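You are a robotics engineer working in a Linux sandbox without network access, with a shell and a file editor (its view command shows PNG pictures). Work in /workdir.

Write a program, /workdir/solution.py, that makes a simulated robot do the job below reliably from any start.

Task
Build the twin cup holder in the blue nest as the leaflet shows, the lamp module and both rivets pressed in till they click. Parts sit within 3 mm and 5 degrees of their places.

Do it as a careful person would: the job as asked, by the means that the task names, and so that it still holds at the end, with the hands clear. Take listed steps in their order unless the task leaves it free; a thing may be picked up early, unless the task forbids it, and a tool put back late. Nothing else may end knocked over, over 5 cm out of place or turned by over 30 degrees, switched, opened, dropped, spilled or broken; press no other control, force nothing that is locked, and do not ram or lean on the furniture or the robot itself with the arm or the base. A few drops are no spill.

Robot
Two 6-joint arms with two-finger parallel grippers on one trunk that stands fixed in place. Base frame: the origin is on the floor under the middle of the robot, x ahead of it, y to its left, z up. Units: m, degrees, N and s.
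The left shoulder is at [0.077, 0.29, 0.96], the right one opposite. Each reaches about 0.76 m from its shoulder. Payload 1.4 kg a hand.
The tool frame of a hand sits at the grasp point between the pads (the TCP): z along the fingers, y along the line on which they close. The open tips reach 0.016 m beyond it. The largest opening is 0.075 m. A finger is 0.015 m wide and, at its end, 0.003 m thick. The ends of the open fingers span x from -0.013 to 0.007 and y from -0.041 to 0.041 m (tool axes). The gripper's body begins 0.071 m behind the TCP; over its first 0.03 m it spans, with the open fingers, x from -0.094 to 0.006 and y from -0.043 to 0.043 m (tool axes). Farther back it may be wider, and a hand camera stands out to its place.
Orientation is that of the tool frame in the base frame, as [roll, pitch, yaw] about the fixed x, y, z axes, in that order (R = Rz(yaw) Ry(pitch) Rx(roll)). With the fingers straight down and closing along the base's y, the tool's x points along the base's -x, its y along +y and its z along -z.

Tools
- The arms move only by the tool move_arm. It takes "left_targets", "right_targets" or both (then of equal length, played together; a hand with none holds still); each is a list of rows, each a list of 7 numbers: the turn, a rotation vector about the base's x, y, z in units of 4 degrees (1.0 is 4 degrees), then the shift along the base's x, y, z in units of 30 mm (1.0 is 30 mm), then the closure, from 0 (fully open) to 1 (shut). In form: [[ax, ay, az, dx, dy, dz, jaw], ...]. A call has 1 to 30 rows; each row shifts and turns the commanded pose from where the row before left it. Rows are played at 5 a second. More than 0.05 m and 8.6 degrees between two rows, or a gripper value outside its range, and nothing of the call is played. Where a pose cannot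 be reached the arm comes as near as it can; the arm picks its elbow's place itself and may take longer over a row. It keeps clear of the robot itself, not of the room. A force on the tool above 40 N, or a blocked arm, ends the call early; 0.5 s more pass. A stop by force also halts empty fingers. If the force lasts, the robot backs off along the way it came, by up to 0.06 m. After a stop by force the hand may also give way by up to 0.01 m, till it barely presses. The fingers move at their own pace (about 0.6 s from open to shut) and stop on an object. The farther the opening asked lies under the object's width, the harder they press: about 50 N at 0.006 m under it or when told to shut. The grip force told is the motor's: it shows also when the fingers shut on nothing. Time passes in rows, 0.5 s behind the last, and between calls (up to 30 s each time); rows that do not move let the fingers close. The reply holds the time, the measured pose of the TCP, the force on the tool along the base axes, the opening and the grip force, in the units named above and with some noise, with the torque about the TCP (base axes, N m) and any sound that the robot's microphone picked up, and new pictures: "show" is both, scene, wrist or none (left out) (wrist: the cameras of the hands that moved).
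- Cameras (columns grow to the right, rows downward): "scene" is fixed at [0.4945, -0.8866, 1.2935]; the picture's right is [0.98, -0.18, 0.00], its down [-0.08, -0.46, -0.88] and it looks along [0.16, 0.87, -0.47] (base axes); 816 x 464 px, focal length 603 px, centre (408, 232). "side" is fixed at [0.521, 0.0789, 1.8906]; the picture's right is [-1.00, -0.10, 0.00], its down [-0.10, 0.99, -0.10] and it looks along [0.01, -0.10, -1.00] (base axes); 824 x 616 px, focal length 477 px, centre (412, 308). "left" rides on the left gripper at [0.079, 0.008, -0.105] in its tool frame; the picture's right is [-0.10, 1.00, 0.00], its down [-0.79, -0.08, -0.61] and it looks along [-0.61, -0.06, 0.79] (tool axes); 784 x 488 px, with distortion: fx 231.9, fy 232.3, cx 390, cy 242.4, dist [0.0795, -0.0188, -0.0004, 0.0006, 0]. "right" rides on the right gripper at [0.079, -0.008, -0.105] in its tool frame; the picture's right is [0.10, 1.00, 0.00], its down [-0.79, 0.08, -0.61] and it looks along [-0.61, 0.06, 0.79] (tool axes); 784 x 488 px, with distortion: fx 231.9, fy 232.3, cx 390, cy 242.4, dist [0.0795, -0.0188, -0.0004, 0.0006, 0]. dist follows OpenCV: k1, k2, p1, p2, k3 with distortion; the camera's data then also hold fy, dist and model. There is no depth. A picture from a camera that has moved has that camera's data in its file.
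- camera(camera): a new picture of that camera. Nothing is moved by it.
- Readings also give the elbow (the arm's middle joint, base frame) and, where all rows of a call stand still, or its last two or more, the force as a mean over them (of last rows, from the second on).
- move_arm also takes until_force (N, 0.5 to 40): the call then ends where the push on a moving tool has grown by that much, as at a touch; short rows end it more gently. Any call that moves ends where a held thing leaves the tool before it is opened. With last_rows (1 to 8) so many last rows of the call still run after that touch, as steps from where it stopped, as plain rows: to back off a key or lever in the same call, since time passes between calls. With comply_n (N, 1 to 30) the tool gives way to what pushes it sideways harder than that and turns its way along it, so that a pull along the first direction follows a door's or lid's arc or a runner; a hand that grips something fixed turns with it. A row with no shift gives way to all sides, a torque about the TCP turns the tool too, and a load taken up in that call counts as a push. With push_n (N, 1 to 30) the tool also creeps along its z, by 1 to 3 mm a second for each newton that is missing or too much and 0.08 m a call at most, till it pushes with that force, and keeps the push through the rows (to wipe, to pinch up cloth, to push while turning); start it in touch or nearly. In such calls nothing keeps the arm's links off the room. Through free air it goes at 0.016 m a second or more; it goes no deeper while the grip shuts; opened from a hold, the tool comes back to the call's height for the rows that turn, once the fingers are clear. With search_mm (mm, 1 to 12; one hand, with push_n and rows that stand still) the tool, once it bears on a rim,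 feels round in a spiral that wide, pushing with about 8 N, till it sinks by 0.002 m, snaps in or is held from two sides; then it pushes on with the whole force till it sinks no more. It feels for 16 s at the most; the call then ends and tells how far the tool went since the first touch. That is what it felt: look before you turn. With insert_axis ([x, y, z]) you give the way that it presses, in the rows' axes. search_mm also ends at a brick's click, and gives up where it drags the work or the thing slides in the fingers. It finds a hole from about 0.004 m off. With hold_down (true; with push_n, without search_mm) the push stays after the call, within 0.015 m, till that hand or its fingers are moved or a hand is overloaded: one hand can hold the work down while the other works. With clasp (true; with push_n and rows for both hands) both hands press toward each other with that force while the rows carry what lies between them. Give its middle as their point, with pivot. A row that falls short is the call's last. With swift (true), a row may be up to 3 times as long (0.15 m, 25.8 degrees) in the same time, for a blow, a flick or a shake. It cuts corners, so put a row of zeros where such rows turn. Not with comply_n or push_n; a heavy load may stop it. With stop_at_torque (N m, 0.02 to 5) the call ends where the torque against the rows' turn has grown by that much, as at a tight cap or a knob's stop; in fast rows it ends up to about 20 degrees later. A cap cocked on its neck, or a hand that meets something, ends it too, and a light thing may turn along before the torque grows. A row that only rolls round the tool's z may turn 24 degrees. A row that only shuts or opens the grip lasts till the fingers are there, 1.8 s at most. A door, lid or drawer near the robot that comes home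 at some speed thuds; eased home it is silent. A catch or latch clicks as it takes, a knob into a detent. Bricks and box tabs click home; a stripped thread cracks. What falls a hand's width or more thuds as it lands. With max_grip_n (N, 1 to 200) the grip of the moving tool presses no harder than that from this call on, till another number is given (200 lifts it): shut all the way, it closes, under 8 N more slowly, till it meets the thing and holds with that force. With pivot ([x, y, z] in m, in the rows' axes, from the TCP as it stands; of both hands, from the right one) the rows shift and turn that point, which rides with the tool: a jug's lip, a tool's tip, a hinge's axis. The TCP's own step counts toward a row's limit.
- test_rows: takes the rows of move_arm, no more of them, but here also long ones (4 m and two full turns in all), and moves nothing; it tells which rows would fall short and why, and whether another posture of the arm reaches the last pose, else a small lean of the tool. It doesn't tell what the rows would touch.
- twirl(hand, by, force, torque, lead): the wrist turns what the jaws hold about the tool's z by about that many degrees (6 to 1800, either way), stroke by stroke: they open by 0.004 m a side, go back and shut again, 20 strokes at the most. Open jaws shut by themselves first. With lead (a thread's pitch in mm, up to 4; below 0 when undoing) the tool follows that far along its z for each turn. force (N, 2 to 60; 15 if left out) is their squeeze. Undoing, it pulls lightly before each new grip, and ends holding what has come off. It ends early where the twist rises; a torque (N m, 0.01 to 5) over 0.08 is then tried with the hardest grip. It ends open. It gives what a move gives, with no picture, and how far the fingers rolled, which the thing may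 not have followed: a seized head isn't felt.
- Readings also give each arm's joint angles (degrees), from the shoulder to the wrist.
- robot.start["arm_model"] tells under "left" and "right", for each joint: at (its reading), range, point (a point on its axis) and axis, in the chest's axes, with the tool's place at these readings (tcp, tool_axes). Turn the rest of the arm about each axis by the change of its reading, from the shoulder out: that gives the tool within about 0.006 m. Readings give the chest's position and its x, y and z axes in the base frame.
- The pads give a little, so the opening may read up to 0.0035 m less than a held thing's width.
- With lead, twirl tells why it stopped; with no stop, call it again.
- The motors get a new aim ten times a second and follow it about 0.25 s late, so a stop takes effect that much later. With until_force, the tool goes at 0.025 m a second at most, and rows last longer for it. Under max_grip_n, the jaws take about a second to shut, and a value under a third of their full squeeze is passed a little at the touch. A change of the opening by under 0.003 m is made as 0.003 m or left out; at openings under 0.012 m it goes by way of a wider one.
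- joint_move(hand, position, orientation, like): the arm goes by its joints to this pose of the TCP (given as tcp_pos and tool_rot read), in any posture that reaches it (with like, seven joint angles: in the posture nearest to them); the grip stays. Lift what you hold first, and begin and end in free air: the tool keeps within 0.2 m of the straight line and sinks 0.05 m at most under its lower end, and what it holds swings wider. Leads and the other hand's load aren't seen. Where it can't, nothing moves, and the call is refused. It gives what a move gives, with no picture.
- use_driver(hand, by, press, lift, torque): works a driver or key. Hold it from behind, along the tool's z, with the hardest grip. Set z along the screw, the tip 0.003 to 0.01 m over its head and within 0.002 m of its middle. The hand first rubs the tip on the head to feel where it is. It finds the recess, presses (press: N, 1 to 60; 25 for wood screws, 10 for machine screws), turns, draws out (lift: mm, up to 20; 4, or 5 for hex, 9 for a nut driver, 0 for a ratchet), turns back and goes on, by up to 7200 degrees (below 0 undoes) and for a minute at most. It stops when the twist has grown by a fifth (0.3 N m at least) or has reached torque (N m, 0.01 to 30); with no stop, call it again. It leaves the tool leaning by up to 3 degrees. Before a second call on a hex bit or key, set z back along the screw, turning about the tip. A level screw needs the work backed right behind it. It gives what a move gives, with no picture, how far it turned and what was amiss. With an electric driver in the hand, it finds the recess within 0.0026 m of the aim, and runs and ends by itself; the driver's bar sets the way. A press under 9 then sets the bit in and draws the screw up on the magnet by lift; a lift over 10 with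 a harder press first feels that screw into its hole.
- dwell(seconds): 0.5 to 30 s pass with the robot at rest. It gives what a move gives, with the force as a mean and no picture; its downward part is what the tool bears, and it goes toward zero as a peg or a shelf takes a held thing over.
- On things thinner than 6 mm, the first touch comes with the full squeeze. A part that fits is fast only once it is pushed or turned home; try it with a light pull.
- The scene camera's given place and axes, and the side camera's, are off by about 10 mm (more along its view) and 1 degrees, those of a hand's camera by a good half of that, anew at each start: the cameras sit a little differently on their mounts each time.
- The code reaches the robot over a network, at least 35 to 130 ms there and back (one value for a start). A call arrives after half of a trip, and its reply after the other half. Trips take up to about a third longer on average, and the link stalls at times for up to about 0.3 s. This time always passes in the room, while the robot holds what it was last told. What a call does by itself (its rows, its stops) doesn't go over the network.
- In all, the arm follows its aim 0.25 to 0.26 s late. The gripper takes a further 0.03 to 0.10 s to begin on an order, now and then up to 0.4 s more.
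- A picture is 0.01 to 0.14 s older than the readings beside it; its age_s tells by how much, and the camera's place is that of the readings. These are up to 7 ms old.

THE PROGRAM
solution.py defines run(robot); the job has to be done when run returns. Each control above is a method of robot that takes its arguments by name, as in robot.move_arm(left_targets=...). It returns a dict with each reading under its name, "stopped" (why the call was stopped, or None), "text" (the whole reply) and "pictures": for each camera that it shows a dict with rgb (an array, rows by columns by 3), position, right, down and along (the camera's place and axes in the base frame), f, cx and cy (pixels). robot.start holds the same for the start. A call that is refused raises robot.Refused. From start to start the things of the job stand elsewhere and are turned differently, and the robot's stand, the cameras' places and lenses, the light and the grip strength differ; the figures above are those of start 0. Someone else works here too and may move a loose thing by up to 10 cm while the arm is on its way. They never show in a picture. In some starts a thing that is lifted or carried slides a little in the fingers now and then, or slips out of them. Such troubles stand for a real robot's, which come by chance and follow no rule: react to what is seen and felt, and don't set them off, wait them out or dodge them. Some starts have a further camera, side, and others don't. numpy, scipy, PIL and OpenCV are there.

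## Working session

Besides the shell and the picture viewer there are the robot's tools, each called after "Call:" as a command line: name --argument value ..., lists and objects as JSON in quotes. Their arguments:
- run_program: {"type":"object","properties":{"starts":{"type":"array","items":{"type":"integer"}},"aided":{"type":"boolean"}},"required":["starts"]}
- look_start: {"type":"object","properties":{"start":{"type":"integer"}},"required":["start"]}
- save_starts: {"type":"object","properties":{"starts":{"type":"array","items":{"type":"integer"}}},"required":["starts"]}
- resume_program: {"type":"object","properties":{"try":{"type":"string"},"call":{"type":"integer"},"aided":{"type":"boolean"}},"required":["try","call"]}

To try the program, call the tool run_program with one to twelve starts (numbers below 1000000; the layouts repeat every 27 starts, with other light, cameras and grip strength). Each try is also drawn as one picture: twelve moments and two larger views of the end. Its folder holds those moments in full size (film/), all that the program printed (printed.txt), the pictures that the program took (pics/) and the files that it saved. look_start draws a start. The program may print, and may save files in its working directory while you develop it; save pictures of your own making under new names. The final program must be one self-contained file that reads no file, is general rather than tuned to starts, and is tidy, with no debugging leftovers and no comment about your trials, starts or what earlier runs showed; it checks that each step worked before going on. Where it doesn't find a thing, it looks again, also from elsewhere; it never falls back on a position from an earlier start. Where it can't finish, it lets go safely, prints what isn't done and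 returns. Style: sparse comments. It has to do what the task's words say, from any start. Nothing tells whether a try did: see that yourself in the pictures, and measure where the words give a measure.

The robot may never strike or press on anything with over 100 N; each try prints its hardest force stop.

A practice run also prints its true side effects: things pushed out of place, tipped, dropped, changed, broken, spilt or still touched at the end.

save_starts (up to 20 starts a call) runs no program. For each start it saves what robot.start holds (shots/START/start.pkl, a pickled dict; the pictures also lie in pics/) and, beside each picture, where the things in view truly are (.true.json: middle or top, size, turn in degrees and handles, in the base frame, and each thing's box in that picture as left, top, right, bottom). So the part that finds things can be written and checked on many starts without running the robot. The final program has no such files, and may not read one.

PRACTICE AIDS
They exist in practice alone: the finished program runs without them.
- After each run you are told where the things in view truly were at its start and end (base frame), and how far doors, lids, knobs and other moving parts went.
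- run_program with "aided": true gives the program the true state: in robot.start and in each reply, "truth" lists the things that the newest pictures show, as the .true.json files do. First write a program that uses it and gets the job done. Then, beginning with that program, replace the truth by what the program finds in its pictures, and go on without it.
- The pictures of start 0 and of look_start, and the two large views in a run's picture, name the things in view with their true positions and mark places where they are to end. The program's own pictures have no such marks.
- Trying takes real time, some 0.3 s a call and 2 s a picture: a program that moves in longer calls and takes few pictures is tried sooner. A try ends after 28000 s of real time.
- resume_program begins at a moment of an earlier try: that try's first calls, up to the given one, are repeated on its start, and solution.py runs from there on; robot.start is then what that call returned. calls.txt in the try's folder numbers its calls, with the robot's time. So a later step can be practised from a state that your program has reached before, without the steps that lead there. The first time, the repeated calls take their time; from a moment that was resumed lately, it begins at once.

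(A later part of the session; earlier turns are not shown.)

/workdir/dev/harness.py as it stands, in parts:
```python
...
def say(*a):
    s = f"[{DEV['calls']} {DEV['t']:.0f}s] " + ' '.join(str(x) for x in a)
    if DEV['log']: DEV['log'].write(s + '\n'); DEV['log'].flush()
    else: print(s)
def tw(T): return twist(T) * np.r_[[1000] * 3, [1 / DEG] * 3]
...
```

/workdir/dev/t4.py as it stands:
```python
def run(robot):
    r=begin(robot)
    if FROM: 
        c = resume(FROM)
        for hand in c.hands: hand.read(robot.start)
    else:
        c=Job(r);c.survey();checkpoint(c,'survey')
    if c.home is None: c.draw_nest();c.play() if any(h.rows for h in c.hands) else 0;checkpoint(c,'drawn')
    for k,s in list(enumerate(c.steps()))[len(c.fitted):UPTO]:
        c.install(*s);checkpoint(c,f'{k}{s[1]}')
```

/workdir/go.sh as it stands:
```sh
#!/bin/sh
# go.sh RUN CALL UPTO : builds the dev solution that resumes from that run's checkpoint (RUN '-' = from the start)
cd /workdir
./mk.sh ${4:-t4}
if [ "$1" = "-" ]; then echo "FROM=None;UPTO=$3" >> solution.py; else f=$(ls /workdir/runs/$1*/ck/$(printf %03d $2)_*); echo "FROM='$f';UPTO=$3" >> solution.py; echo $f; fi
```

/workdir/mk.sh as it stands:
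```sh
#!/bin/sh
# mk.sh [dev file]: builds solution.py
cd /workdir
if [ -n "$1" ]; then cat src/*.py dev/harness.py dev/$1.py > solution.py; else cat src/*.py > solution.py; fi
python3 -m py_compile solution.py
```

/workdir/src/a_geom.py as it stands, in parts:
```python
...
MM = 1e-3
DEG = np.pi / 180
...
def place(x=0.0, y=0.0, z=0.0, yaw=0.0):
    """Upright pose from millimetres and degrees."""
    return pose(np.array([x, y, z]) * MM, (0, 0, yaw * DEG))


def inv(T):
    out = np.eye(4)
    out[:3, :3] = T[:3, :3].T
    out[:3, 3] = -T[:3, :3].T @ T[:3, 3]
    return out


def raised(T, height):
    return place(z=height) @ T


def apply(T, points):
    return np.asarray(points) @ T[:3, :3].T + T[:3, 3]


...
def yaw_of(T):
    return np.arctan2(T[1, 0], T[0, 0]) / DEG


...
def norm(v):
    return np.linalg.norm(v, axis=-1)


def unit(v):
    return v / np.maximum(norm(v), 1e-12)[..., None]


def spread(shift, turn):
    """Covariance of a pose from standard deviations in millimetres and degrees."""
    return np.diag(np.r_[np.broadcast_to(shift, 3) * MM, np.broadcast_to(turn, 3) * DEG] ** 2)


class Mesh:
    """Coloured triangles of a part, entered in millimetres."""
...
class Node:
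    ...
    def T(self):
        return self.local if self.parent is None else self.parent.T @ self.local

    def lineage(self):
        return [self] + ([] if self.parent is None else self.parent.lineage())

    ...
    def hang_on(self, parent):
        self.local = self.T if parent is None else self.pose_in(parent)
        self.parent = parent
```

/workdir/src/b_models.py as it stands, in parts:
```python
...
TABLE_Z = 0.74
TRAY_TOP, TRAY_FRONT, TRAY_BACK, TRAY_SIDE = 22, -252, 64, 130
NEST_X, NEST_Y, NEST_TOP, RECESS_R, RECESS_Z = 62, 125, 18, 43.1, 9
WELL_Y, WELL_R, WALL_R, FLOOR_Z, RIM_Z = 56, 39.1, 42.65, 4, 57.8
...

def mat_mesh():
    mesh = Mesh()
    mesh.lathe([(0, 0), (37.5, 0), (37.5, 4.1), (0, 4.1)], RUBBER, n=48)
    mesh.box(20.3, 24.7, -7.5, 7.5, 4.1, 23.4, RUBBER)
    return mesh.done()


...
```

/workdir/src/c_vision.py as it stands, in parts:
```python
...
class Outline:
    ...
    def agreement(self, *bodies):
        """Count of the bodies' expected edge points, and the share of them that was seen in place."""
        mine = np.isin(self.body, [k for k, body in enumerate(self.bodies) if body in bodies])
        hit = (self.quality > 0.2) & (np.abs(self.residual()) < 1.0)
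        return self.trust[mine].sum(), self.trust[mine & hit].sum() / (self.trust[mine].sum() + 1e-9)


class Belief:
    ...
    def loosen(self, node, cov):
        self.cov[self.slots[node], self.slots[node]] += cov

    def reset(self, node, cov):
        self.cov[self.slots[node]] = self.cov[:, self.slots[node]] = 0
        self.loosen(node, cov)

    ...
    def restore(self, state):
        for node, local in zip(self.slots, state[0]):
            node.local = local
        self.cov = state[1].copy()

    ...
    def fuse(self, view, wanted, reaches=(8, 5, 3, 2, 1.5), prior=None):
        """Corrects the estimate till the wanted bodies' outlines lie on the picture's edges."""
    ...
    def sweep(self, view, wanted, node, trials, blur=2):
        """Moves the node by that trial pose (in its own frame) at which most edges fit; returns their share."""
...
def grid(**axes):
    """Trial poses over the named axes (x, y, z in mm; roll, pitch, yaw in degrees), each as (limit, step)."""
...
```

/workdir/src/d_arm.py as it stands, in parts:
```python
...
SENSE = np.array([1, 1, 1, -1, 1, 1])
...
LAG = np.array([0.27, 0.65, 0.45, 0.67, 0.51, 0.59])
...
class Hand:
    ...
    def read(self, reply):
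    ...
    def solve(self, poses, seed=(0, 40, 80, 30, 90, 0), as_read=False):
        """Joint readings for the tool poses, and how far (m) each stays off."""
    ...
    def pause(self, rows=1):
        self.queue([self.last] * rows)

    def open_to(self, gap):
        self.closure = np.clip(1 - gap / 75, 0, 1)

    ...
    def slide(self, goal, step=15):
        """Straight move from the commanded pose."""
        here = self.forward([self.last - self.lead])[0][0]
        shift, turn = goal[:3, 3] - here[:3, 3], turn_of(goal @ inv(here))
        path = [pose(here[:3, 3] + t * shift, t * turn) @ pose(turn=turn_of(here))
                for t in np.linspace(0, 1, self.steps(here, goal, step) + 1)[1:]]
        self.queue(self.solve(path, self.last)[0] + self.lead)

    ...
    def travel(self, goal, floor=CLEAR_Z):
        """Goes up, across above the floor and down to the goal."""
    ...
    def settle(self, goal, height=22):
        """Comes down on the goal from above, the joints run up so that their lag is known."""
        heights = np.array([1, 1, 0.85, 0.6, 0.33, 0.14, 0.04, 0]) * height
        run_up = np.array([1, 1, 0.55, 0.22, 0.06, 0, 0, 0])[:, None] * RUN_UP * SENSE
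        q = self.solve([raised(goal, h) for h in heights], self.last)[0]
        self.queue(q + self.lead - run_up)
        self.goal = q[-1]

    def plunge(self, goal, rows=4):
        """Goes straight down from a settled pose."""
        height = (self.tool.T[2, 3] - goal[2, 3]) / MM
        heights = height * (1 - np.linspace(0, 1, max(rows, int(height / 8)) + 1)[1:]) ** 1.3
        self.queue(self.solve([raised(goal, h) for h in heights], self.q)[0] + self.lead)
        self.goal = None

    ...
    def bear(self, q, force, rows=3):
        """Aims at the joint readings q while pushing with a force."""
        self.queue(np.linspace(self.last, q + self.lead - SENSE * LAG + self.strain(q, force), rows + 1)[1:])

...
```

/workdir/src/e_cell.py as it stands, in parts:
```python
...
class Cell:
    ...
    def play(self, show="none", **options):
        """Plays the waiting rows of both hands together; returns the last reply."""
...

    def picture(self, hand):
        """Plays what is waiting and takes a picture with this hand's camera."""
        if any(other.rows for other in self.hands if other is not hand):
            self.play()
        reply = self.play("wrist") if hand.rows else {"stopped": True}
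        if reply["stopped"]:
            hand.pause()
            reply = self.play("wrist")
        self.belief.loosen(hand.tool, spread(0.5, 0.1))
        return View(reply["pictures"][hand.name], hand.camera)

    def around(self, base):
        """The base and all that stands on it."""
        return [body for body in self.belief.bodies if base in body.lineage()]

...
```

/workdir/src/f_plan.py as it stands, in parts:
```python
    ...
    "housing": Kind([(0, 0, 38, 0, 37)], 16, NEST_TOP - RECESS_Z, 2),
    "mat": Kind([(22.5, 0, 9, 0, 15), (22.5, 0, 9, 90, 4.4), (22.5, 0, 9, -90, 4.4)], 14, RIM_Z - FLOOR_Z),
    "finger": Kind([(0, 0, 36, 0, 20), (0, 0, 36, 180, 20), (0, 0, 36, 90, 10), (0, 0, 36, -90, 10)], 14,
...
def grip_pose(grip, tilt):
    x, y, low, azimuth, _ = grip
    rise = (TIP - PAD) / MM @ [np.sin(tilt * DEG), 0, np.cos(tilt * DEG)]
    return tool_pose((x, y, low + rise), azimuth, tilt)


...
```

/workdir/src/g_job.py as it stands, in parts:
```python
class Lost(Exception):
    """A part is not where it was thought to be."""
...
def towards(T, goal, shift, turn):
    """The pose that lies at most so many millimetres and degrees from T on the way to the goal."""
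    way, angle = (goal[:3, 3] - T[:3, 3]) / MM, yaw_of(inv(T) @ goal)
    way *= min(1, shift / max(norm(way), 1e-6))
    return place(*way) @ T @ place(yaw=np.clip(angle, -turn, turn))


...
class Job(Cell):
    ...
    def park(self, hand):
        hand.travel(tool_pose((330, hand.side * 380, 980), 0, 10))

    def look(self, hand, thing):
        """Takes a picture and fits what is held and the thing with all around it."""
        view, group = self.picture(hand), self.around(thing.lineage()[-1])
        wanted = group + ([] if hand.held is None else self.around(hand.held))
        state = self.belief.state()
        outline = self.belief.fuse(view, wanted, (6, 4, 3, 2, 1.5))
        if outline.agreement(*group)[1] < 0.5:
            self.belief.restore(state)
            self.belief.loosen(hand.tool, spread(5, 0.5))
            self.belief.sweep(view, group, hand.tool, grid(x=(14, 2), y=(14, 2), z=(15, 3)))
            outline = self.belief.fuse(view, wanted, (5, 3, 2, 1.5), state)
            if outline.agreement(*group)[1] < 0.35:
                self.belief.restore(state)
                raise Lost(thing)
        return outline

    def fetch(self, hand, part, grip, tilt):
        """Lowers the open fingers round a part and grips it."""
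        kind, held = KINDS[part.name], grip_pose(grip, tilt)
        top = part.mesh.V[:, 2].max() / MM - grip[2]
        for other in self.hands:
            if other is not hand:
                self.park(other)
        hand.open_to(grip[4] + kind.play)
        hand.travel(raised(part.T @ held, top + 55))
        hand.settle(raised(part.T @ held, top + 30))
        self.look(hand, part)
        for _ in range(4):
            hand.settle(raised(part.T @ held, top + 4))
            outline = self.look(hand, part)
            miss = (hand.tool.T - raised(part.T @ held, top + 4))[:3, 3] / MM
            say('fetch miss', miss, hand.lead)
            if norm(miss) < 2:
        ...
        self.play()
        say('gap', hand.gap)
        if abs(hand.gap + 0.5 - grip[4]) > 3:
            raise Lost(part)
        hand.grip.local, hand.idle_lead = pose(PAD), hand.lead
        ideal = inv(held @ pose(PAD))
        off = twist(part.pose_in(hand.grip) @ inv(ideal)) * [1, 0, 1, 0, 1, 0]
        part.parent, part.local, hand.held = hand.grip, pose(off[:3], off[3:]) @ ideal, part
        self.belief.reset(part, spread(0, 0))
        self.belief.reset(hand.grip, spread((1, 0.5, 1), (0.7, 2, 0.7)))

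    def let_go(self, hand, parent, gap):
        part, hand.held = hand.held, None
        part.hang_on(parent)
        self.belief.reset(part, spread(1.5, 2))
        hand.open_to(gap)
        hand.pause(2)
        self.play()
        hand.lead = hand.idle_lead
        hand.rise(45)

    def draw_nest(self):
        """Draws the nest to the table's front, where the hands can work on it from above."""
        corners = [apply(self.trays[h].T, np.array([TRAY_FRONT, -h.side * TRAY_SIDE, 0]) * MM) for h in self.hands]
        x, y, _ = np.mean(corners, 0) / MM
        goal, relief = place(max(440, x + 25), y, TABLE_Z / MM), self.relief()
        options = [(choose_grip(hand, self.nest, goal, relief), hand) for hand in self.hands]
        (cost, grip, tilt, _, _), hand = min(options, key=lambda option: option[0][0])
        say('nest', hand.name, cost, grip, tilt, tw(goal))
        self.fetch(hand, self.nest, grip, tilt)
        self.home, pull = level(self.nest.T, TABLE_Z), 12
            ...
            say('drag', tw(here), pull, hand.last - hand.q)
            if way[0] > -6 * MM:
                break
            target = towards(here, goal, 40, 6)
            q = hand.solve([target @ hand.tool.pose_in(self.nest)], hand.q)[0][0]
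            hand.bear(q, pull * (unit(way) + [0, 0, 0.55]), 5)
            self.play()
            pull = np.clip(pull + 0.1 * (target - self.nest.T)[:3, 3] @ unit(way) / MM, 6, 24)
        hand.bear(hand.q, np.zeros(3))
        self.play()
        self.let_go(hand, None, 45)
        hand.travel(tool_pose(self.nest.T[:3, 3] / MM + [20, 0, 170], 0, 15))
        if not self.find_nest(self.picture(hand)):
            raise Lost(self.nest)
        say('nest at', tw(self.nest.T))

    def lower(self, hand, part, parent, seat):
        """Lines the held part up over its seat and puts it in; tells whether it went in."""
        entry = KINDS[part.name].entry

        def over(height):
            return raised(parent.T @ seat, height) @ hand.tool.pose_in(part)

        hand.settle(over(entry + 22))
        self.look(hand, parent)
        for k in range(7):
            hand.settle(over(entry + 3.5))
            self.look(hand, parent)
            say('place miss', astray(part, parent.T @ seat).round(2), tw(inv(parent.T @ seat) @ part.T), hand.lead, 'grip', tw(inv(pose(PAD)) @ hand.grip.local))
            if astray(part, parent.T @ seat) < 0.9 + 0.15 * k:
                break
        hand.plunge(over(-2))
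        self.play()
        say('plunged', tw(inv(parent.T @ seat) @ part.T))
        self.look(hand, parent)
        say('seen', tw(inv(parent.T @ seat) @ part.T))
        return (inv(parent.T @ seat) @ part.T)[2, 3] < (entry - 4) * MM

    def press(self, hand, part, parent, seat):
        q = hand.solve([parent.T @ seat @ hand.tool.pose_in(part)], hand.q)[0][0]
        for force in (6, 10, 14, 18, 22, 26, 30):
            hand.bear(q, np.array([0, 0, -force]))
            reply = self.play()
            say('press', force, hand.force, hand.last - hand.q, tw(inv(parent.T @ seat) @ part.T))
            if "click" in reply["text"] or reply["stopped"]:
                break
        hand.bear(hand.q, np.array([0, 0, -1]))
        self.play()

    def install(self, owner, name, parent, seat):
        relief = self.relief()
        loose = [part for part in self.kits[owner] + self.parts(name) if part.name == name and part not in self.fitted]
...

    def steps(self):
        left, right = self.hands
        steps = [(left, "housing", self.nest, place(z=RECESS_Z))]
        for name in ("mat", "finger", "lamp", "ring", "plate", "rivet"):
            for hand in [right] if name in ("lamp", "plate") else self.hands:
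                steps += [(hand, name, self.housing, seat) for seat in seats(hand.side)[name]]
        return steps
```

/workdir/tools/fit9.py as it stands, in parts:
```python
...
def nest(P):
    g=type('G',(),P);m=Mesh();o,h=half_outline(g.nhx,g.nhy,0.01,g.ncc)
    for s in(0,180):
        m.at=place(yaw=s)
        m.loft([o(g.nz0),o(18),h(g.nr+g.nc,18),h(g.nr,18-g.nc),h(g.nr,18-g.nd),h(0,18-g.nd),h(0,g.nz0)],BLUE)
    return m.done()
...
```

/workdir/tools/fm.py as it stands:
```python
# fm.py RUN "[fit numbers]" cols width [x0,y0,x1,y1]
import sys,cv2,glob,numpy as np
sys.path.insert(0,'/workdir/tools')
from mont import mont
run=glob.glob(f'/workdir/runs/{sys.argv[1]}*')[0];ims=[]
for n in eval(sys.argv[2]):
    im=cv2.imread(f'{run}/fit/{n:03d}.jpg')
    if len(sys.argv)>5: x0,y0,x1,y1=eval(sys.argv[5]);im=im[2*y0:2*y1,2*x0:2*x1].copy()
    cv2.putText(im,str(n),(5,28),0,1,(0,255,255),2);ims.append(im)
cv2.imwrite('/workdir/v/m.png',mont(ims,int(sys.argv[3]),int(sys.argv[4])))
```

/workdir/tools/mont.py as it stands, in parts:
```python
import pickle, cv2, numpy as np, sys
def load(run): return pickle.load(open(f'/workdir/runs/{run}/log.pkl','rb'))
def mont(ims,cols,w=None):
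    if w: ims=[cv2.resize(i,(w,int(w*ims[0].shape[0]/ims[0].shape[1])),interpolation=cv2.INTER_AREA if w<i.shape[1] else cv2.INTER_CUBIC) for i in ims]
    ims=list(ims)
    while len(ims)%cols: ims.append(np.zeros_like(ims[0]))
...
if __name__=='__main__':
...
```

View /workdir/v/m.png

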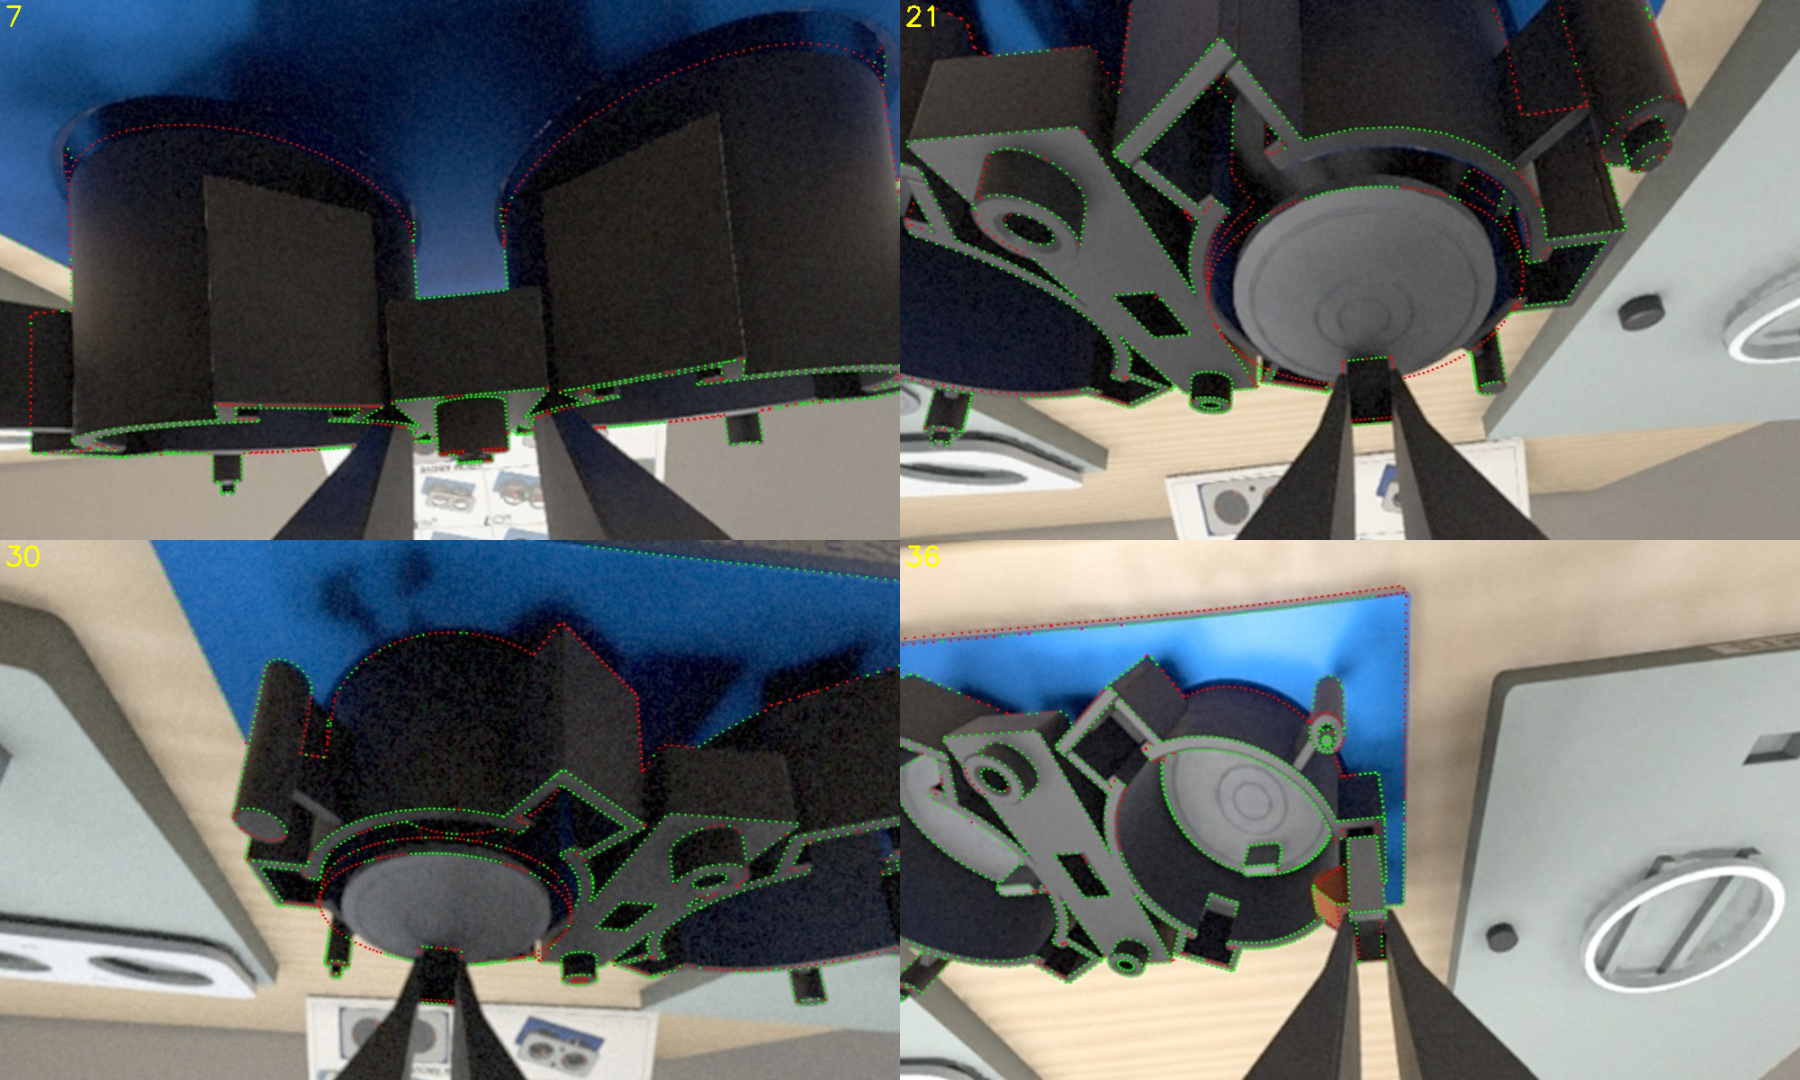

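```bash
cd /workdir; python3 - <<'E'
s=open('src/b_models.py').read()
s=s.replace("62, 125, 18, 43.1, 9","62, 125, 18, 43.1, 8")
s=s.replace('''def mat_mesh():
    mesh = Mesh()
''','''def mat_mesh(squash=1.0):
    mesh = Mesh()
    mesh.at = np.diag([1, squash, 1, 1])
''')
open('src/b_models.py','w').write(s)
s=open('src/f_plan.py').read()
s=s.replace("[(22.5, 0, 9, 0, 15), (22.5, 0, 9, 90, 4.4), (22.5, 0, 9, -90, 4.4)], 14","[(22.5, 0, 9, 0, 14)], 15")
open('src/f_plan.py','w').write(s)
s=open('src/g_job.py').read()
s=s.replace('''        view, group = self.picture(hand), self.around(thing.lineage()[-1])
''','''        base = self.housing if self.housing in self.fitted and self.nest in thing.lineage() else thing.lineage()[-1]
        view, group = self.picture(hand), self.around(base)
''')
s=s.replace('''        self.belief.reset(part, spread(0, 0))
''','''        self.belief.reset(part, spread(0, 0))
        if part.name == "mat":
            part.mesh = mat_mesh((hand.gap + 0.5) / 15)
''')
s=s.replace('''        part, hand.held = hand.held, None
        part.hang_on(parent)
        self.belief.reset(part, spread(1.5, 2))
        hand.open_to(gap)
        hand.pause(2)
        self.play()
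        hand.lead = hand.idle_lead
''','''        hand.lead = hand.idle_lead
        hand.bear(hand.q, np.zeros(3))
        hand.pause()
        hand.open_to(gap)
        hand.pause(2)
        part, hand.held = hand.held, None
        part.hang_on(parent)
        self.belief.reset(part, spread(1.5, 2))
        if part.name == "mat":
            part.mesh = mat_mesh()
        self.play()
''')
s=s.replace('''        hand.bear(hand.q, np.zeros(3))
        self.play()
        self.let_go(hand, None, 45)''','''        self.let_go(hand, None, 45)''')
s=s.replace('''        hand.plunge(over(-2))
        self.play()
        say('plunged', tw(inv(parent.T @ seat) @ part.T))
''','''        hand.plunge(over(-1))
        self.play()
        say('plunged', tw(inv(parent.T @ seat) @ part.T))
        if (inv(parent.T @ seat) @ part.T)[2, 3] > 1.5 * MM:
            q = hand.solve([over((inv(parent.T @ seat) @ part.T)[2, 3] / MM - 2)], hand.q)[0][0]
            hand.bear(q, np.array([0, 0, -4]))
            for angle in np.arange(12) * 60 * DEG:
                hand.bear(q, np.array([1.2 * np.cos(angle), 1.2 * np.sin(angle), -4]), 1)
            hand.bear(q, np.array([0, 0, -3]), 1)
            self.play()
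            say('shaken', tw(inv(parent.T @ seat) @ part.T))
''')
s=s.replace('''        hand.bear(hand.q, np.array([0, 0, -1]))
        self.play()
''','''        hand.bear(hand.q, np.array([0, 0, -1]))
        self.play()
        self.look(hand, parent)
        say('pressed', tw(inv(parent.T @ seat) @ part.T))
''')
open('src/g_job.py','w').write(s)
E
./go.sh 018 79 15
```

```text
/workdir/runs/018_start2/ck/079_3finger.pkl
```

Call:
resume_program --try "018_start2" --call 79

```text
start 2: the program crashed; ended at 485 s after 123 calls; force stops 0; side effects: ch trim is still touched; picture: runs/019_start2/film.png
truly, at the start (base frame, m): assembly nest middle [0.681, 0.002, 0.749], turned -106.0 degrees; holder housing middle [0.689, 0.289, 0.798], turned -90.0 degrees; trim plate middle [0.691, -0.325, 0.773], turned -96.0 degrees; well mat middle [0.555, 0.376, 0.774], turned -90.0 degrees; light ring middle [0.555, 0.265, 0.773], turned -90.0 degrees; centring finger middle [0.463, 0.38, 0.774], turned -90.0 degrees; centring finger middle [0.462, 0.325, 0.774], turned -90.0 degrees; centring finger middle [0.462, 0.27, 0.774], turned -90.0 degrees; well mat middle [0.567, -0.224, 0.774], turned -96.0 degrees; light ring middle [0.555, -0.335, 0.773], turned -96.0 degrees; centring finger middle [0.475, -0.212, 0.774], turned -96.0 degrees; centring finger middle [0.47, -0.267, 0.774], turned -96.0 degrees; centring finger middle [0.464, -0.321, 0.774], turned -96.0 degrees; push rivet middle [0.554, 0.179, 0.758], turned -90.0 degrees; push rivet middle [0.546, -0.42, 0.758], turned -96.0 degrees; lamp module middle [0.463, -0.387, 0.761], turned -96.0 degrees
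truly, at the end (base frame, m): assembly nest middle [0.473, 0.0, 0.749], turned -89.0 degrees; holder housing middle [0.472, -0.001, 0.784], turned -89.0 degrees; trim plate middle [0.474, 0.0, 0.83], turned -89.0 degrees; well mat middle [0.471, 0.056, 0.764], turned -89.0 degrees; light ring middle [0.472, 0.055, 0.81], turned -89.0 degrees; centring finger middle [0.509, 0.034, 0.794], turned -119.0 degrees; centring finger middle [0.435, 0.034, 0.794], turned 121.0 degrees; centring finger middle [0.471, 0.098, 0.794], turned 1.0 degrees; well mat middle [0.473, -0.057, 0.764], turned -89.0 degrees; light ring middle [0.472, -0.057, 0.81], turned -74.0 degrees; centring finger middle [0.509, -0.035, 0.794], turned -59.0 degrees; centring finger middle [0.436, -0.037, 0.794], turned 61.0 degrees; centring finger middle [0.473, -0.099, 0.794], turned -179.0 degrees; push rivet middle [0.554, 0.179, 0.758], turned -90.0 degrees; push rivet middle [0.546, -0.42, 0.758], turned -96.0 degrees; lamp module middle [0.472, 0.0, 0.805], turned -90.0 degrees
Traceback (most recent call last):
  File "solution.py", line 1269, in run
    c.install(*s);checkpoint(c,f'{k}{s[1]}')
    ~~~~~~~~~^^^^
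  File "solution.py", line 1176, in install
    if self.lower(hand, part, parent, seat):
       ~~~~~~~~~~^^^^^^^^^^^^^^^^^^^^^^^^^^
  File "solution.py", line 1129, in lower
    self.look(hand, parent)
    ~~~~~~~~~^^^^^^^^^^^^^^
  File "solution.py", line 1034, in look
    raise Lost(thing)
<run_path>.Lost: <<run_path>.Node object at 0x7fe1220e6200>
```

```bash
cd /workdir; grep -v "] fit" runs/019_start2/log.txt | cut -c1-200
```

```text
[79 0s] INSTALL finger left 1.25 (0, 0, 36, 90, 10) 10.0 0.0 0.0
[82 192s] fetch miss [-0.05  0.12 -0.8 ] [ 0.13  0.53  0.7  -0.76  0.48  0.43]
[83 194s] at part [-0.02  0.04  0.09  0.23  0.13  0.1 ]
[84 195s] gap 9.0
[87 206s] place miss 1.29 [-0.86  0.9  39.11  0.12  0.04 -0.11] [ 0.13  0.46  0.86 -0.76  0.45  0.51] grip [-0.15  0.03 -0.1  -0.14 -1.17 -0.04]
[88 209s] place miss 0.51 [-0.06 -0.33 37.91 -0.06 -0.05  0.11] [ 0.14  0.4   0.92 -0.83  0.44  0.49] grip [-0.07  0.02 -0.17 -0.15 -1.26 -0.05]
[89 211s] plunged [0.41 0.11 0.84 0.25 0.04 0.12]
[90 212s] seen [0.45 0.19 1.26 0.23 0.03 0.11]
[92 216s] RESULT finger [ 0.51 -0.12  1.23  0.55 -0.08  0.4 ]
[92 216s] CHECKPOINT 4finger
[92 216s] INSTALL finger left 3.0425413971624775 (0, 0, 36, 0, 20) 22.0 0.0 0.0
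[95 224s] fetch miss [-0.51 -0.05  0.54] [ 0.09  0.52  0.7  -0.7   0.52  0.31]
[96 225s] at part [ 0.35 -0.16 -0.4  -0.22  0.15 -0.09]
[97 227s] gap 18.599999999999998
[99 235s] place miss 1.84 [ 1.27  1.11 39.2   0.13 -0.41  0.14] [ 0.13  0.37  0.99 -0.84  0.38  0.28] grip [-0.46 -0.   -0.11  0.41 -1.15 -0.05]
[100 238s] place miss 1.72 [-1.66  0.24 36.42 -0.08  0.38 -0.06] [ 0.18  0.15  1.2  -1.1   0.43  0.33] grip [-0.46  0.   -0.15  0.42 -1.28 -0.03]
[101 240s] place miss 1.51 [-1.39 -0.67 34.53  0.02  0.26 -0.16] [ 0.13  0.12  0.62 -0.71  0.45  0.38] grip [-0.45 -0.   -0.18  0.42 -1.31 -0.  ]
[102 243s] place miss 1.98 [ 1.97 -0.26 41.37 -0.14 -0.49  0.12] [ 0.17  0.11  1.09 -0.93  0.48  0.33] grip [-0.4   0.01 -0.16  0.45 -1.47  0.01]
[103 245s] place miss 0.3 [ 0.2   0.01 39.14 -0.05 -0.07 -0.05] [ 0.18  0.07  1.24 -1.05  0.51  0.35] grip [-0.4   0.01 -0.18  0.46 -1.52  0.01]
[104 247s] plunged [ 0.64 -0.22  1.5  -0.05 -0.37  0.05]
[105 251s] shaken [ 0.26  0.32  0.56  0.05  0.03 -0.01]
[106 252s] seen [ 0.79  0.1   0.76  0.09 -0.05 -0.14]
[108 256s] RESULT finger [ 0.07  0.04  0.42 -0.1  -0.68  0.16]
[108 256s] CHECKPOINT 5finger
[108 256s] INSTALL finger right 1.25 (0, 0, 36, 90, 10) 10.0 0.0 0.0
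[111 265s] fetch miss [ 0.75 -0.13 -1.19] [ 0.15  0.65  0.77 -0.69  0.62  0.39]
[112 267s] at part [ 0.09 -0.24  0.72 -0.2   0.26  0.16]
[113 268s] gap 9.0
[116 278s] place miss 0.96 [ 0.11  0.6  38.96 -0.31 -0.01 -0.18] [ 0.2   0.38  1.27 -0.96  0.58  0.24] grip [ 0.24  0.2   0.28 -0.27  0.07  0.12]
[117 280s] place miss 1.52 [ 0.55 -1.54 32.7  -0.51 -0.19  0.15] [ 0.17 -0.13  1.03 -0.63  0.6   0.37] grip [ 0.27  0.19  0.26 -0.3   0.12  0.11]
[118 283s] place miss 1.95 [ 1.87  0.05 38.23 -0.46  0.22 -0.05] [ 0.37 -0.19  1.09 -0.73  0.79  0.5 ] grip [ 0.27  0.19  0.24 -0.32  0.26  0.1 ]
[119 285s] place miss 0.71 [-0.34  0.24 39.67  0.02 -0.13 -0.09] [ 0.32 -0.21  1.3  -0.93  0.72  0.42] grip [ 0.27  0.19  0.24 -0.32  0.3   0.07]
[120 287s] plunged [-0.68 -0.03  3.24  0.43 -0.06 -0.17]
[121 291s] shaken [ 0.64 -0.83  1.    0.11 -0.23 -0.01]
[122 292s] seen [ 0.48 -1.08  1.29  0.06 -0.25  0.06]
[124 296s] RESULT finger [ 0.61 -0.82  1.74  0.14  0.35 -0.04]
[124 296s] CHECKPOINT 6finger
[124 296s] INSTALL finger right 1.25 (0, 0, 36, -90, 10) 10.0 0.0 0.0
[127 305s] fetch miss [ 0.89  0.49 -0.6 ] [ 0.11  0.61  0.67 -0.5   0.56  0.38]
[128 307s] at part [ 0.49 -0.99 -0.04  0.05 -0.12 -0.06]
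[129 308s] gap 9.0
[132 319s] place miss 2.2 [-0.98  2.09 37.43  0.37 -0.1  -0.34] [ 0.23  0.25  1.09 -0.91  0.52  0.33] grip [-0.26  0.09 -0.05 -0.28 -0.97  0.08]
[133 322s] place miss 0.9 [-0.79  0.48 35.77  0.08 -0.07 -0.05] [ 0.29  0.04  1.08 -0.8   0.47  0.36] grip [-0.21  0.08 -0.05 -0.33 -1.11  0.11]
[134 324s] plunged [ 0.41 -1.32  1.72  0.08 -0.16 -0.03]
[135 327s] shaken [ 0.22 -1.28  1.78 -0.12  0.04  0.23]
[136 328s] seen [ 0.1  -0.37  1.54 -0.08  0.09  0.2 ]
[138 333s] RESULT finger [ 0.19 -0.02  1.56 -0.85  0.16 -0.25]
[138 333s] CHECKPOINT 7finger
[138 333s] INSTALL finger right 2.75 (0, 0, 36, 0, 20) 22.0 0.0 0.0
[141 341s] fetch miss [-0.02 -0.56  0.16] [ 0.2   0.59  0.76 -0.62  0.74  0.46]
[142 343s] at part [ 0.45  0.11 -0.04  0.26  0.27  0.02]
[143 344s] gap 18.599999999999998
[145 352s] place miss 0.87 [ 0.39 -0.66 40.51 -0.04  0.12 -0.07] [ 0.24  0.35  1.2  -1.02  0.58  0.4 ] grip [-0.56  0.12  0.05 -0.08 -1.42  0.05]
[146 354s] plunged [ 0.65 -0.1   1.05 -0.05  0.02 -0.07]
[147 354s] seen [ 0.87 -0.32  0.98 -0.12  0.02  0.02]
[149 359s] RESULT finger [ 0.24 -0.45  0.42  0.06 -0.79  0.11]
[149 359s] CHECKPOINT 8finger
[149 359s] INSTALL lamp right 2.2277741515719045 (0, 0, 1.5, 0, 17.6) 16.0 0.0 0.0
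[152 368s] fetch miss [-0.39  1.04 -0.19] [ 0.11  0.56  0.68 -0.56  0.68  0.26]
[153 369s] at part [-0.63  0.94 -0.8   0.12  0.01  0.07]
[154 370s] gap 17.0
[156 379s] place miss 0.65 [ 0.48 -0.2  14.25  0.1   0.4   0.17] [ 0.31  0.14  1.01 -0.74  0.77  0.41] grip [-0.13  0.27 -0.15 -0.07 -0.09  0.02]
[157 381s] plunged [ 1.4   0.63  6.53 -0.15 -0.3  -0.06]
[158 385s] shaken [ 2.02 -0.46  4.54 -0.14 -0.2  -0.07]
[159 386s] seen [ 0.88  1.    4.91 -0.22 -0.21 -0.01]
[160 387s] press 6 [2.2 1.  7.1] [-0.05  1.42  2.7  -0.23 -0.09 -0.17] [ 0.62  0.18  3.04 -0.3  -0.1   0.06]
[161 389s] press 10 [2.  2.1 9.6] [ 0.01  2.71  3.29  0.55  0.06 -0.04] [ 0.58  0.23  1.54 -0.2  -0.    0.18]
[162 390s] press 14 [ 2.4  2.3 13.4] [-0.11  4.05  3.67  1.43 -0.05 -0.08] [-0.3   0.59 -0.55 -0.29  0.    0.25]
[163 391s] TEXT ['heard: snap']
[163 391s] press 18 [-3.9 -1.7 16. ] [-0.02  4.92  4.45  2.06  0.11 -0.08] [-0.76 -0.01 -4.69 -0.36  0.41  0.22]
[164 392s] press 22 [-5.1 -2.9 18.1] [-0.1   6.12  5.34  2.29 -0.03 -0.14] [-1.93 -0.31 -5.72 -0.64  0.62  0.23]
[165 394s] press 26 [ 1.5  2.6 23.3] [-0.11  7.4   5.83  2.91 -0.08 -0.12] [-3.02 -1.06 -7.87 -0.81  0.83  0.27]
[166 395s] press 30 [-1.2 -0.4 26.8] [-0.11  8.55  6.78  3.05  0.   -0.12] [-4.38 -1.6  -9.1  -0.98  1.25  0.31]
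[168 397s] pressed [ 0.72  0.85 -0.8  -0.51  0.26  0.17]
[170 402s] RESULT lamp [ 0.77  0.56 -0.47 -0.68 -0.48  0.51]
[170 402s] CHECKPOINT 9lamp
[170 402s] INSTALL ring left 1.25 (0, 40.8, 1, 0, 3.7) 10.0 29.999999999999996 29.999999999999996
[173 410s] fetch miss [-0.04  0.65  0.78] [ 0.11  0.32  1.3  -1.2   0.42  0.29]
[174 412s] at part [-0.16  0.62 -0.48  0.09 -0.1  -0.09]
[175 413s] gap 3.2
[177 421s] place miss 1.19 [ 0.83  0.59 13.82 -0.13  0.12  0.12] [ 0.21  0.32  1.28 -1.25  0.47  0.33] grip [-0.46  0.3  -0.2   0.52  0.06 -0.23]
[178 424s] place miss 1.18 [ 0.04 -0.93 12.96 -0.15  0.05 -0.34] [ 0.22  0.24  1.39 -1.21  0.52  0.5 ] grip [-0.46  0.31 -0.22  0.53  0.07 -0.22]
[179 426s] place miss 0.83 [-0.32 -0.65 11.42  0.18  0.04 -0.15] [ 0.18  0.08  1.57 -1.3   0.51  0.52] grip [-0.47  0.32 -0.23  0.55  0.06 -0.21]
[180 428s] plunged [-0.61 -0.32  0.51  0.08 -0.06 -0.16]
[181 429s] seen [-0.6  -0.45  0.82 -0.01 -0.11 -0.12]
[183 433s] RESULT ring [-0.42 -0.43  0.41  0.08  0.31 -0.07]
[183 433s] CHECKPOINT 10ring
[183 433s] INSTALL ring right 1.25 (0, 40.8, 1, 0, 3.7) 10.0 15.000000000000002 29.999999999999996
[186 442s] fetch miss [ 0.89 -0.29 -0.23] [ 0.16  0.23  1.4  -1.    0.69  0.23]
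[187 444s] at part [-0.22  0.31 -1.66 -0.02 -0.13  0.03]
[188 445s] gap 3.0
[190 453s] place miss 0.66 [-0.65 -0.03 12.87  0.12 -0.19 -0.05] [ 0.27 -1.16  2.15 -1.33  0.77  0.6 ] grip [ 0.31  0.13  0.64  1.12 -0.2  -0.15]
[191 455s] plunged [ 1.2   0.61  5.57  0.17 -0.7  -0.23]
[192 459s] shaken [-3.36 -1.25  1.08 -0.23  0.73 -0.23]
[193 460s] seen [-2.84 -0.51  0.96 -0.37  0.7  -0.01]
[195 464s] RESULT ring [-1.54 -0.35  0.8   0.32  0.45 -0.12]
[195 464s] CHECKPOINT 11ring
[195 464s] INSTALL plate right 7.006529004146103 (0, 0, -1.5, 0, 33) 40.0 0.0 0.0
[198 473s] fetch miss [-0.57  0.9  -1.02] [ 0.07 -0.02  1.9  -1.54  0.52  0.23]
[199 475s] at part [-2.77  1.51 -0.93 -0.06 -0.06  0.1 ]
[200 476s] gap 32.199999999999996
```

```bash
cd /workdir; grep "] fit" runs/019_start2/log.txt | tail -5 | cut -c1-260; n=$(ls runs/019_start2/fit/*.jpg | wc -l); python3 tools/fm.py 019 "[$n-3,$n-2,$n-1,$n]" 2 900 "[60,0,720,300]"
```

```text
[197 470s] fit 61 0.2s tray:28/0.77/1.8 plate:801/0.65/1.8
[198 473s] fit 62 0.2s tray:83/0.55/0.7 plate:801/0.63/0.7
[201 482s] fit 63 0.7s ring:127/0.70/2.4 finger:15/0.85/2.7 finger:33/0.42/2.1 finger:6/0.86/2.2 housing:657/0.39/1.9 ring:149/0.87/1.2 finger:22/0.25/1.5 finger:36/0.23/1.7 finger:11/0.74/1.8 lamp:28/0.52/2.0 plate:766/0.85/1.7
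[202 485s] fit 64 0.3s ring:81/0.78/0.6 finger:38/0.20/0.6 housing:642/0.38/0.6 ring:101/0.83/0.5 finger:37/0.27/0.6 plate:724/0.84/0.0
[202 485s] fit 65 0.2s ring:24/0.41/0.2 housing:365/0.24/0.5 ring:28/0.00/0.4 plate:700/0.79/0.0
```

View /workdir/v/m.png

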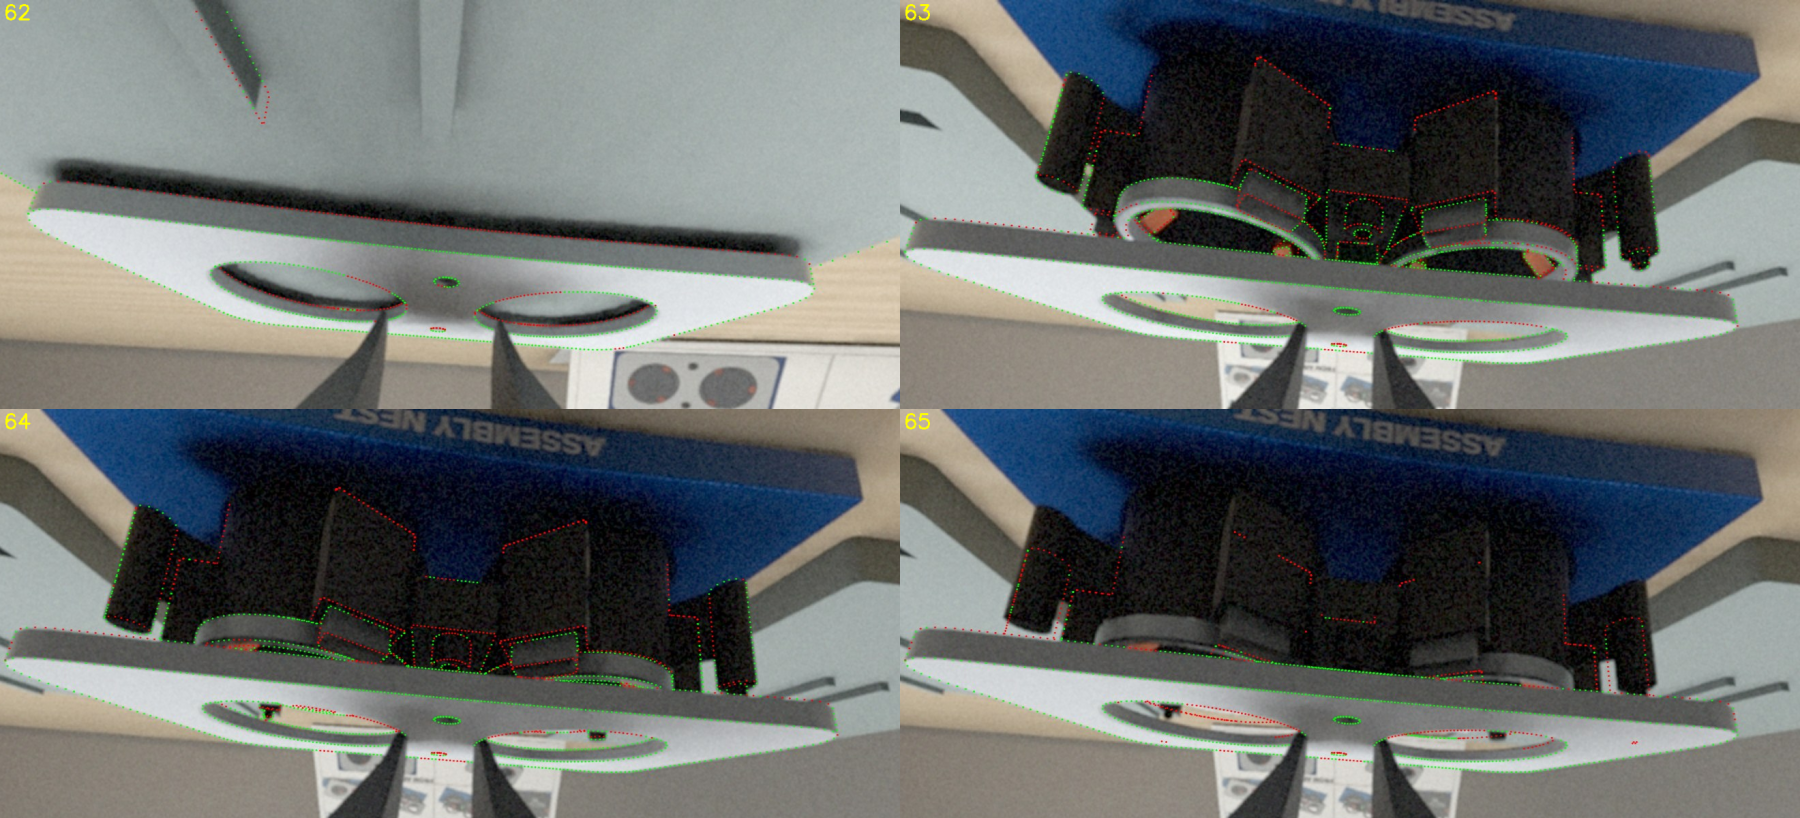

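```bash
cd /workdir; python3 - <<'E'
s=open('src/g_job.py').read()
a=s.index('    def look(self');b=s.index('    def fetch(self')
s=s[:a]+'''    def look(self, hand, thing):
        """Takes a picture and fits what is held and the thing with all around it."""
        view, group = self.picture(hand), self.around(thing.lineage()[-1])
        wanted = group + ([] if hand.held is None else self.around(hand.held))
        prior, fits = self.belief.state(), []
        for wide in (False, True):
            if wide:
                self.belief.loosen(hand.tool, spread(5, 0.5))
                self.belief.sweep(view, group, hand.tool, grid(x=(14, 2), y=(14, 2), z=(15, 3)))
            outline = self.belief.fuse(view, wanted, (6, 4, 3, 2, 1.5), prior)
            fits.append((outline.agreement(*group)[1] - 0.06 * wide, outline, self.belief.state()))
            self.belief.restore(prior)
            if fits[0][0] > 0.55:
                break
        share, outline, state = max(fits, key=lambda fit: fit[0])
        if share < 0.3:
            raise Lost(thing)
        self.belief.restore(state)
        return outline

'''+s[b:]
s=s.replace('''        hand.open_to(grip[4] + kind.play)
''','''        self.play() if any(h.rows for h in self.hands) else 0
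        self.anchor(hand)
        hand.open_to(grip[4] + kind.play)
''')
s=s.replace('''    def steps(self):''','''    def return_nest(self):
        """Pushes the nest back to where it stood, with the shut fingertips of both hands on its front face."""
        tips = {hand: grip_pose((-NEST_X - 3, hand.side * 62, 5.5, -hand.side * 8, 0), 49) for hand in self.hands}
        back = {hand: place(-12) @ tips[hand] for hand in self.hands}
        for hand in self.hands:
            hand.open_to(0)
            hand.travel(raised(self.nest.T @ place(-25) @ tips[hand], 110))
        for hand in self.hands:
            self.look(hand, self.nest)
        for hand in self.hands:
            hand.slide(raised(self.nest.T @ back[hand], 50))
            hand.settle(raised(self.nest.T @ back[hand], 20))
        for hand in self.hands:
            self.look(hand, self.nest)
        for hand in self.hands:
            hand.settle(self.nest.T @ back[hand])
        self.play()
        for hand in self.hands:
            say('tips', tw(inv(self.nest.T @ back[hand]) @ hand.tool.T))
            hand.slide(self.nest.T @ tips[hand], 5)
        self.play()
        push, goal = {hand: 6.0 for hand in self.hands}, self.home @ place(-10)
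        for _ in range(20):
            here = self.nest.T
            way = (goal - here)[:3, 3]
            say('push', tw(here), list(push.values()), [h.last - h.q for h in self.hands], [h.tool.T[2, 3] for h in self.hands])
            if way[0] < 6 * MM:
                break
            target = towards(here, goal, 30, abs(yaw_of(inv(here) @ goal)) * 30 * MM / norm(way))
            for hand in self.hands:
                q = hand.solve([target @ tips[hand]], hand.q)[0][0]
                hand.bear(q, push[hand] * unit(way) - [0, 0, max(0, 0.87 * push[hand] - 7)], 5)
            self.play()
            left, right = (apply(hand.tool.T @ inv(tips[hand]), [0, hand.side * 62 * MM, 0]) for hand in self.hands)
            across = left - right
            self.nest.local = place(*(left + right)[:2] / 2 / MM, TABLE_Z / MM, np.arctan2(-across[0], across[1]) / DEG)
            for hand in self.hands:
                short = (target @ tips[hand] - hand.tool.T)[:3, 3] @ unit(way) / MM
                push[hand] = np.clip(push[hand] + 0.1 * short, 3, 14)
        for hand in self.hands:
            hand.bear(hand.solve([self.nest.T @ place(-20) @ tips[hand]], hand.q)[0][0], np.zeros(3), 4)
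        self.play()
        for hand in self.hands:
            hand.slide(raised(self.nest.T @ place(-50) @ tips[hand], 110))
            self.park(hand)
        self.play()

    def steps(self):''')
open('src/g_job.py','w').write(s)
s=open('src/e_cell.py').read()
s=s.replace('''    def picture(self, hand):''','''    def anchor(self, hand):
        """Restates the commanded pose outright, since rows only add to it."""
        angles = np.zeros(7)
        angles[hand.joints] = hand.q
        turn = Rotation.from_matrix(hand.aim[:3, :3]).as_euler("xyz", degrees=True)
        q = hand.q
        hand.read(self.robot.joint_move(hand=hand.name, position=hand.aim[:3, 3].tolist(), orientation=turn.tolist(),
                                        like=angles.tolist()))
        say('anchor', hand.name, hand.lead, hand.last - q, hand.last - hand.q, tw(inv(hand.aim) @ hand.reading))
        hand.lead = SENSE * LAG

    def picture(self, hand):''')
open('src/e_cell.py','w').write(s)
s=open('src/g_job.py').read()
s=s.replace('''"click" in reply["text"]''','''"snap" in reply["text"]''')
open('src/g_job.py','w').write(s)
s=open('dev/t4.py').read()
s+="    if UPTO>15: c.return_nest()\n"
open('dev/t4.py','w').write(s)
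E
./go.sh 019 195 16
```

```text
/workdir/runs/019_start2/ck/195_11ring.pkl
```

Call:
resume_program --try "019_start2" --call 195

```text
start 2: the program ran to its end; ended at 688 s after 89 calls; force stops 1, the hardest at 40 N; side effects: none; picture: runs/020_start2/film.png
truly, at the start (base frame, m): assembly nest middle [0.681, 0.002, 0.749], turned -106.0 degrees; holder housing middle [0.689, 0.289, 0.798], turned -90.0 degrees; trim plate middle [0.691, -0.325, 0.773], turned -96.0 degrees; well mat middle [0.555, 0.376, 0.774], turned -90.0 degrees; light ring middle [0.555, 0.265, 0.773], turned -90.0 degrees; centring finger middle [0.463, 0.38, 0.774], turned -90.0 degrees; centring finger middle [0.462, 0.325, 0.774], turned -90.0 degrees; centring finger middle [0.462, 0.27, 0.774], turned -90.0 degrees; well mat middle [0.567, -0.224, 0.774], turned -96.0 degrees; light ring middle [0.555, -0.335, 0.773], turned -96.0 degrees; centring finger middle [0.475, -0.212, 0.774], turned -96.0 degrees; centring finger middle [0.47, -0.267, 0.774], turned -96.0 degrees; centring finger middle [0.464, -0.321, 0.774], turned -96.0 degrees; push rivet middle [0.554, 0.179, 0.758], turned -90.0 degrees; push rivet middle [0.546, -0.42, 0.758], turned -96.0 degrees; lamp module middle [0.463, -0.387, 0.761], turned -96.0 degrees
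truly, at the end (base frame, m): assembly nest middle [0.654, 0.004, 0.749], turned -108.0 degrees; holder housing middle [0.655, 0.004, 0.784], turned -108.0 degrees; trim plate middle [0.655, 0.004, 0.82], turned -108.0 degrees; well mat middle [0.671, 0.058, 0.764], turned -108.0 degrees; light ring middle [0.673, 0.056, 0.81], turned -108.0 degrees; centring finger middle [0.701, 0.026, 0.794], turned -138.0 degrees; centring finger middle [0.685, 0.097, 0.794], turned -18.0 degrees; well mat middle [0.637, -0.05, 0.764], turned -108.0 degrees; light ring middle [0.639, -0.051, 0.81], turned -89.0 degrees; centring finger middle [0.679, -0.04, 0.794], turned -78.0 degrees; centring finger middle [0.61, -0.018, 0.794], turned 42.0 degrees; centring finger middle [0.625, -0.089, 0.794], turned 162.0 degrees; push rivet middle [0.691, -0.008, 0.821], turned -153.0 degrees; push rivet middle [0.618, 0.016, 0.821], turned -78.0 degrees; lamp module middle [0.654, 0.004, 0.805], turned -108.0 degrees; holder parts board middle [0.597, -0.315, 0.754], turned -96.0 degrees
```

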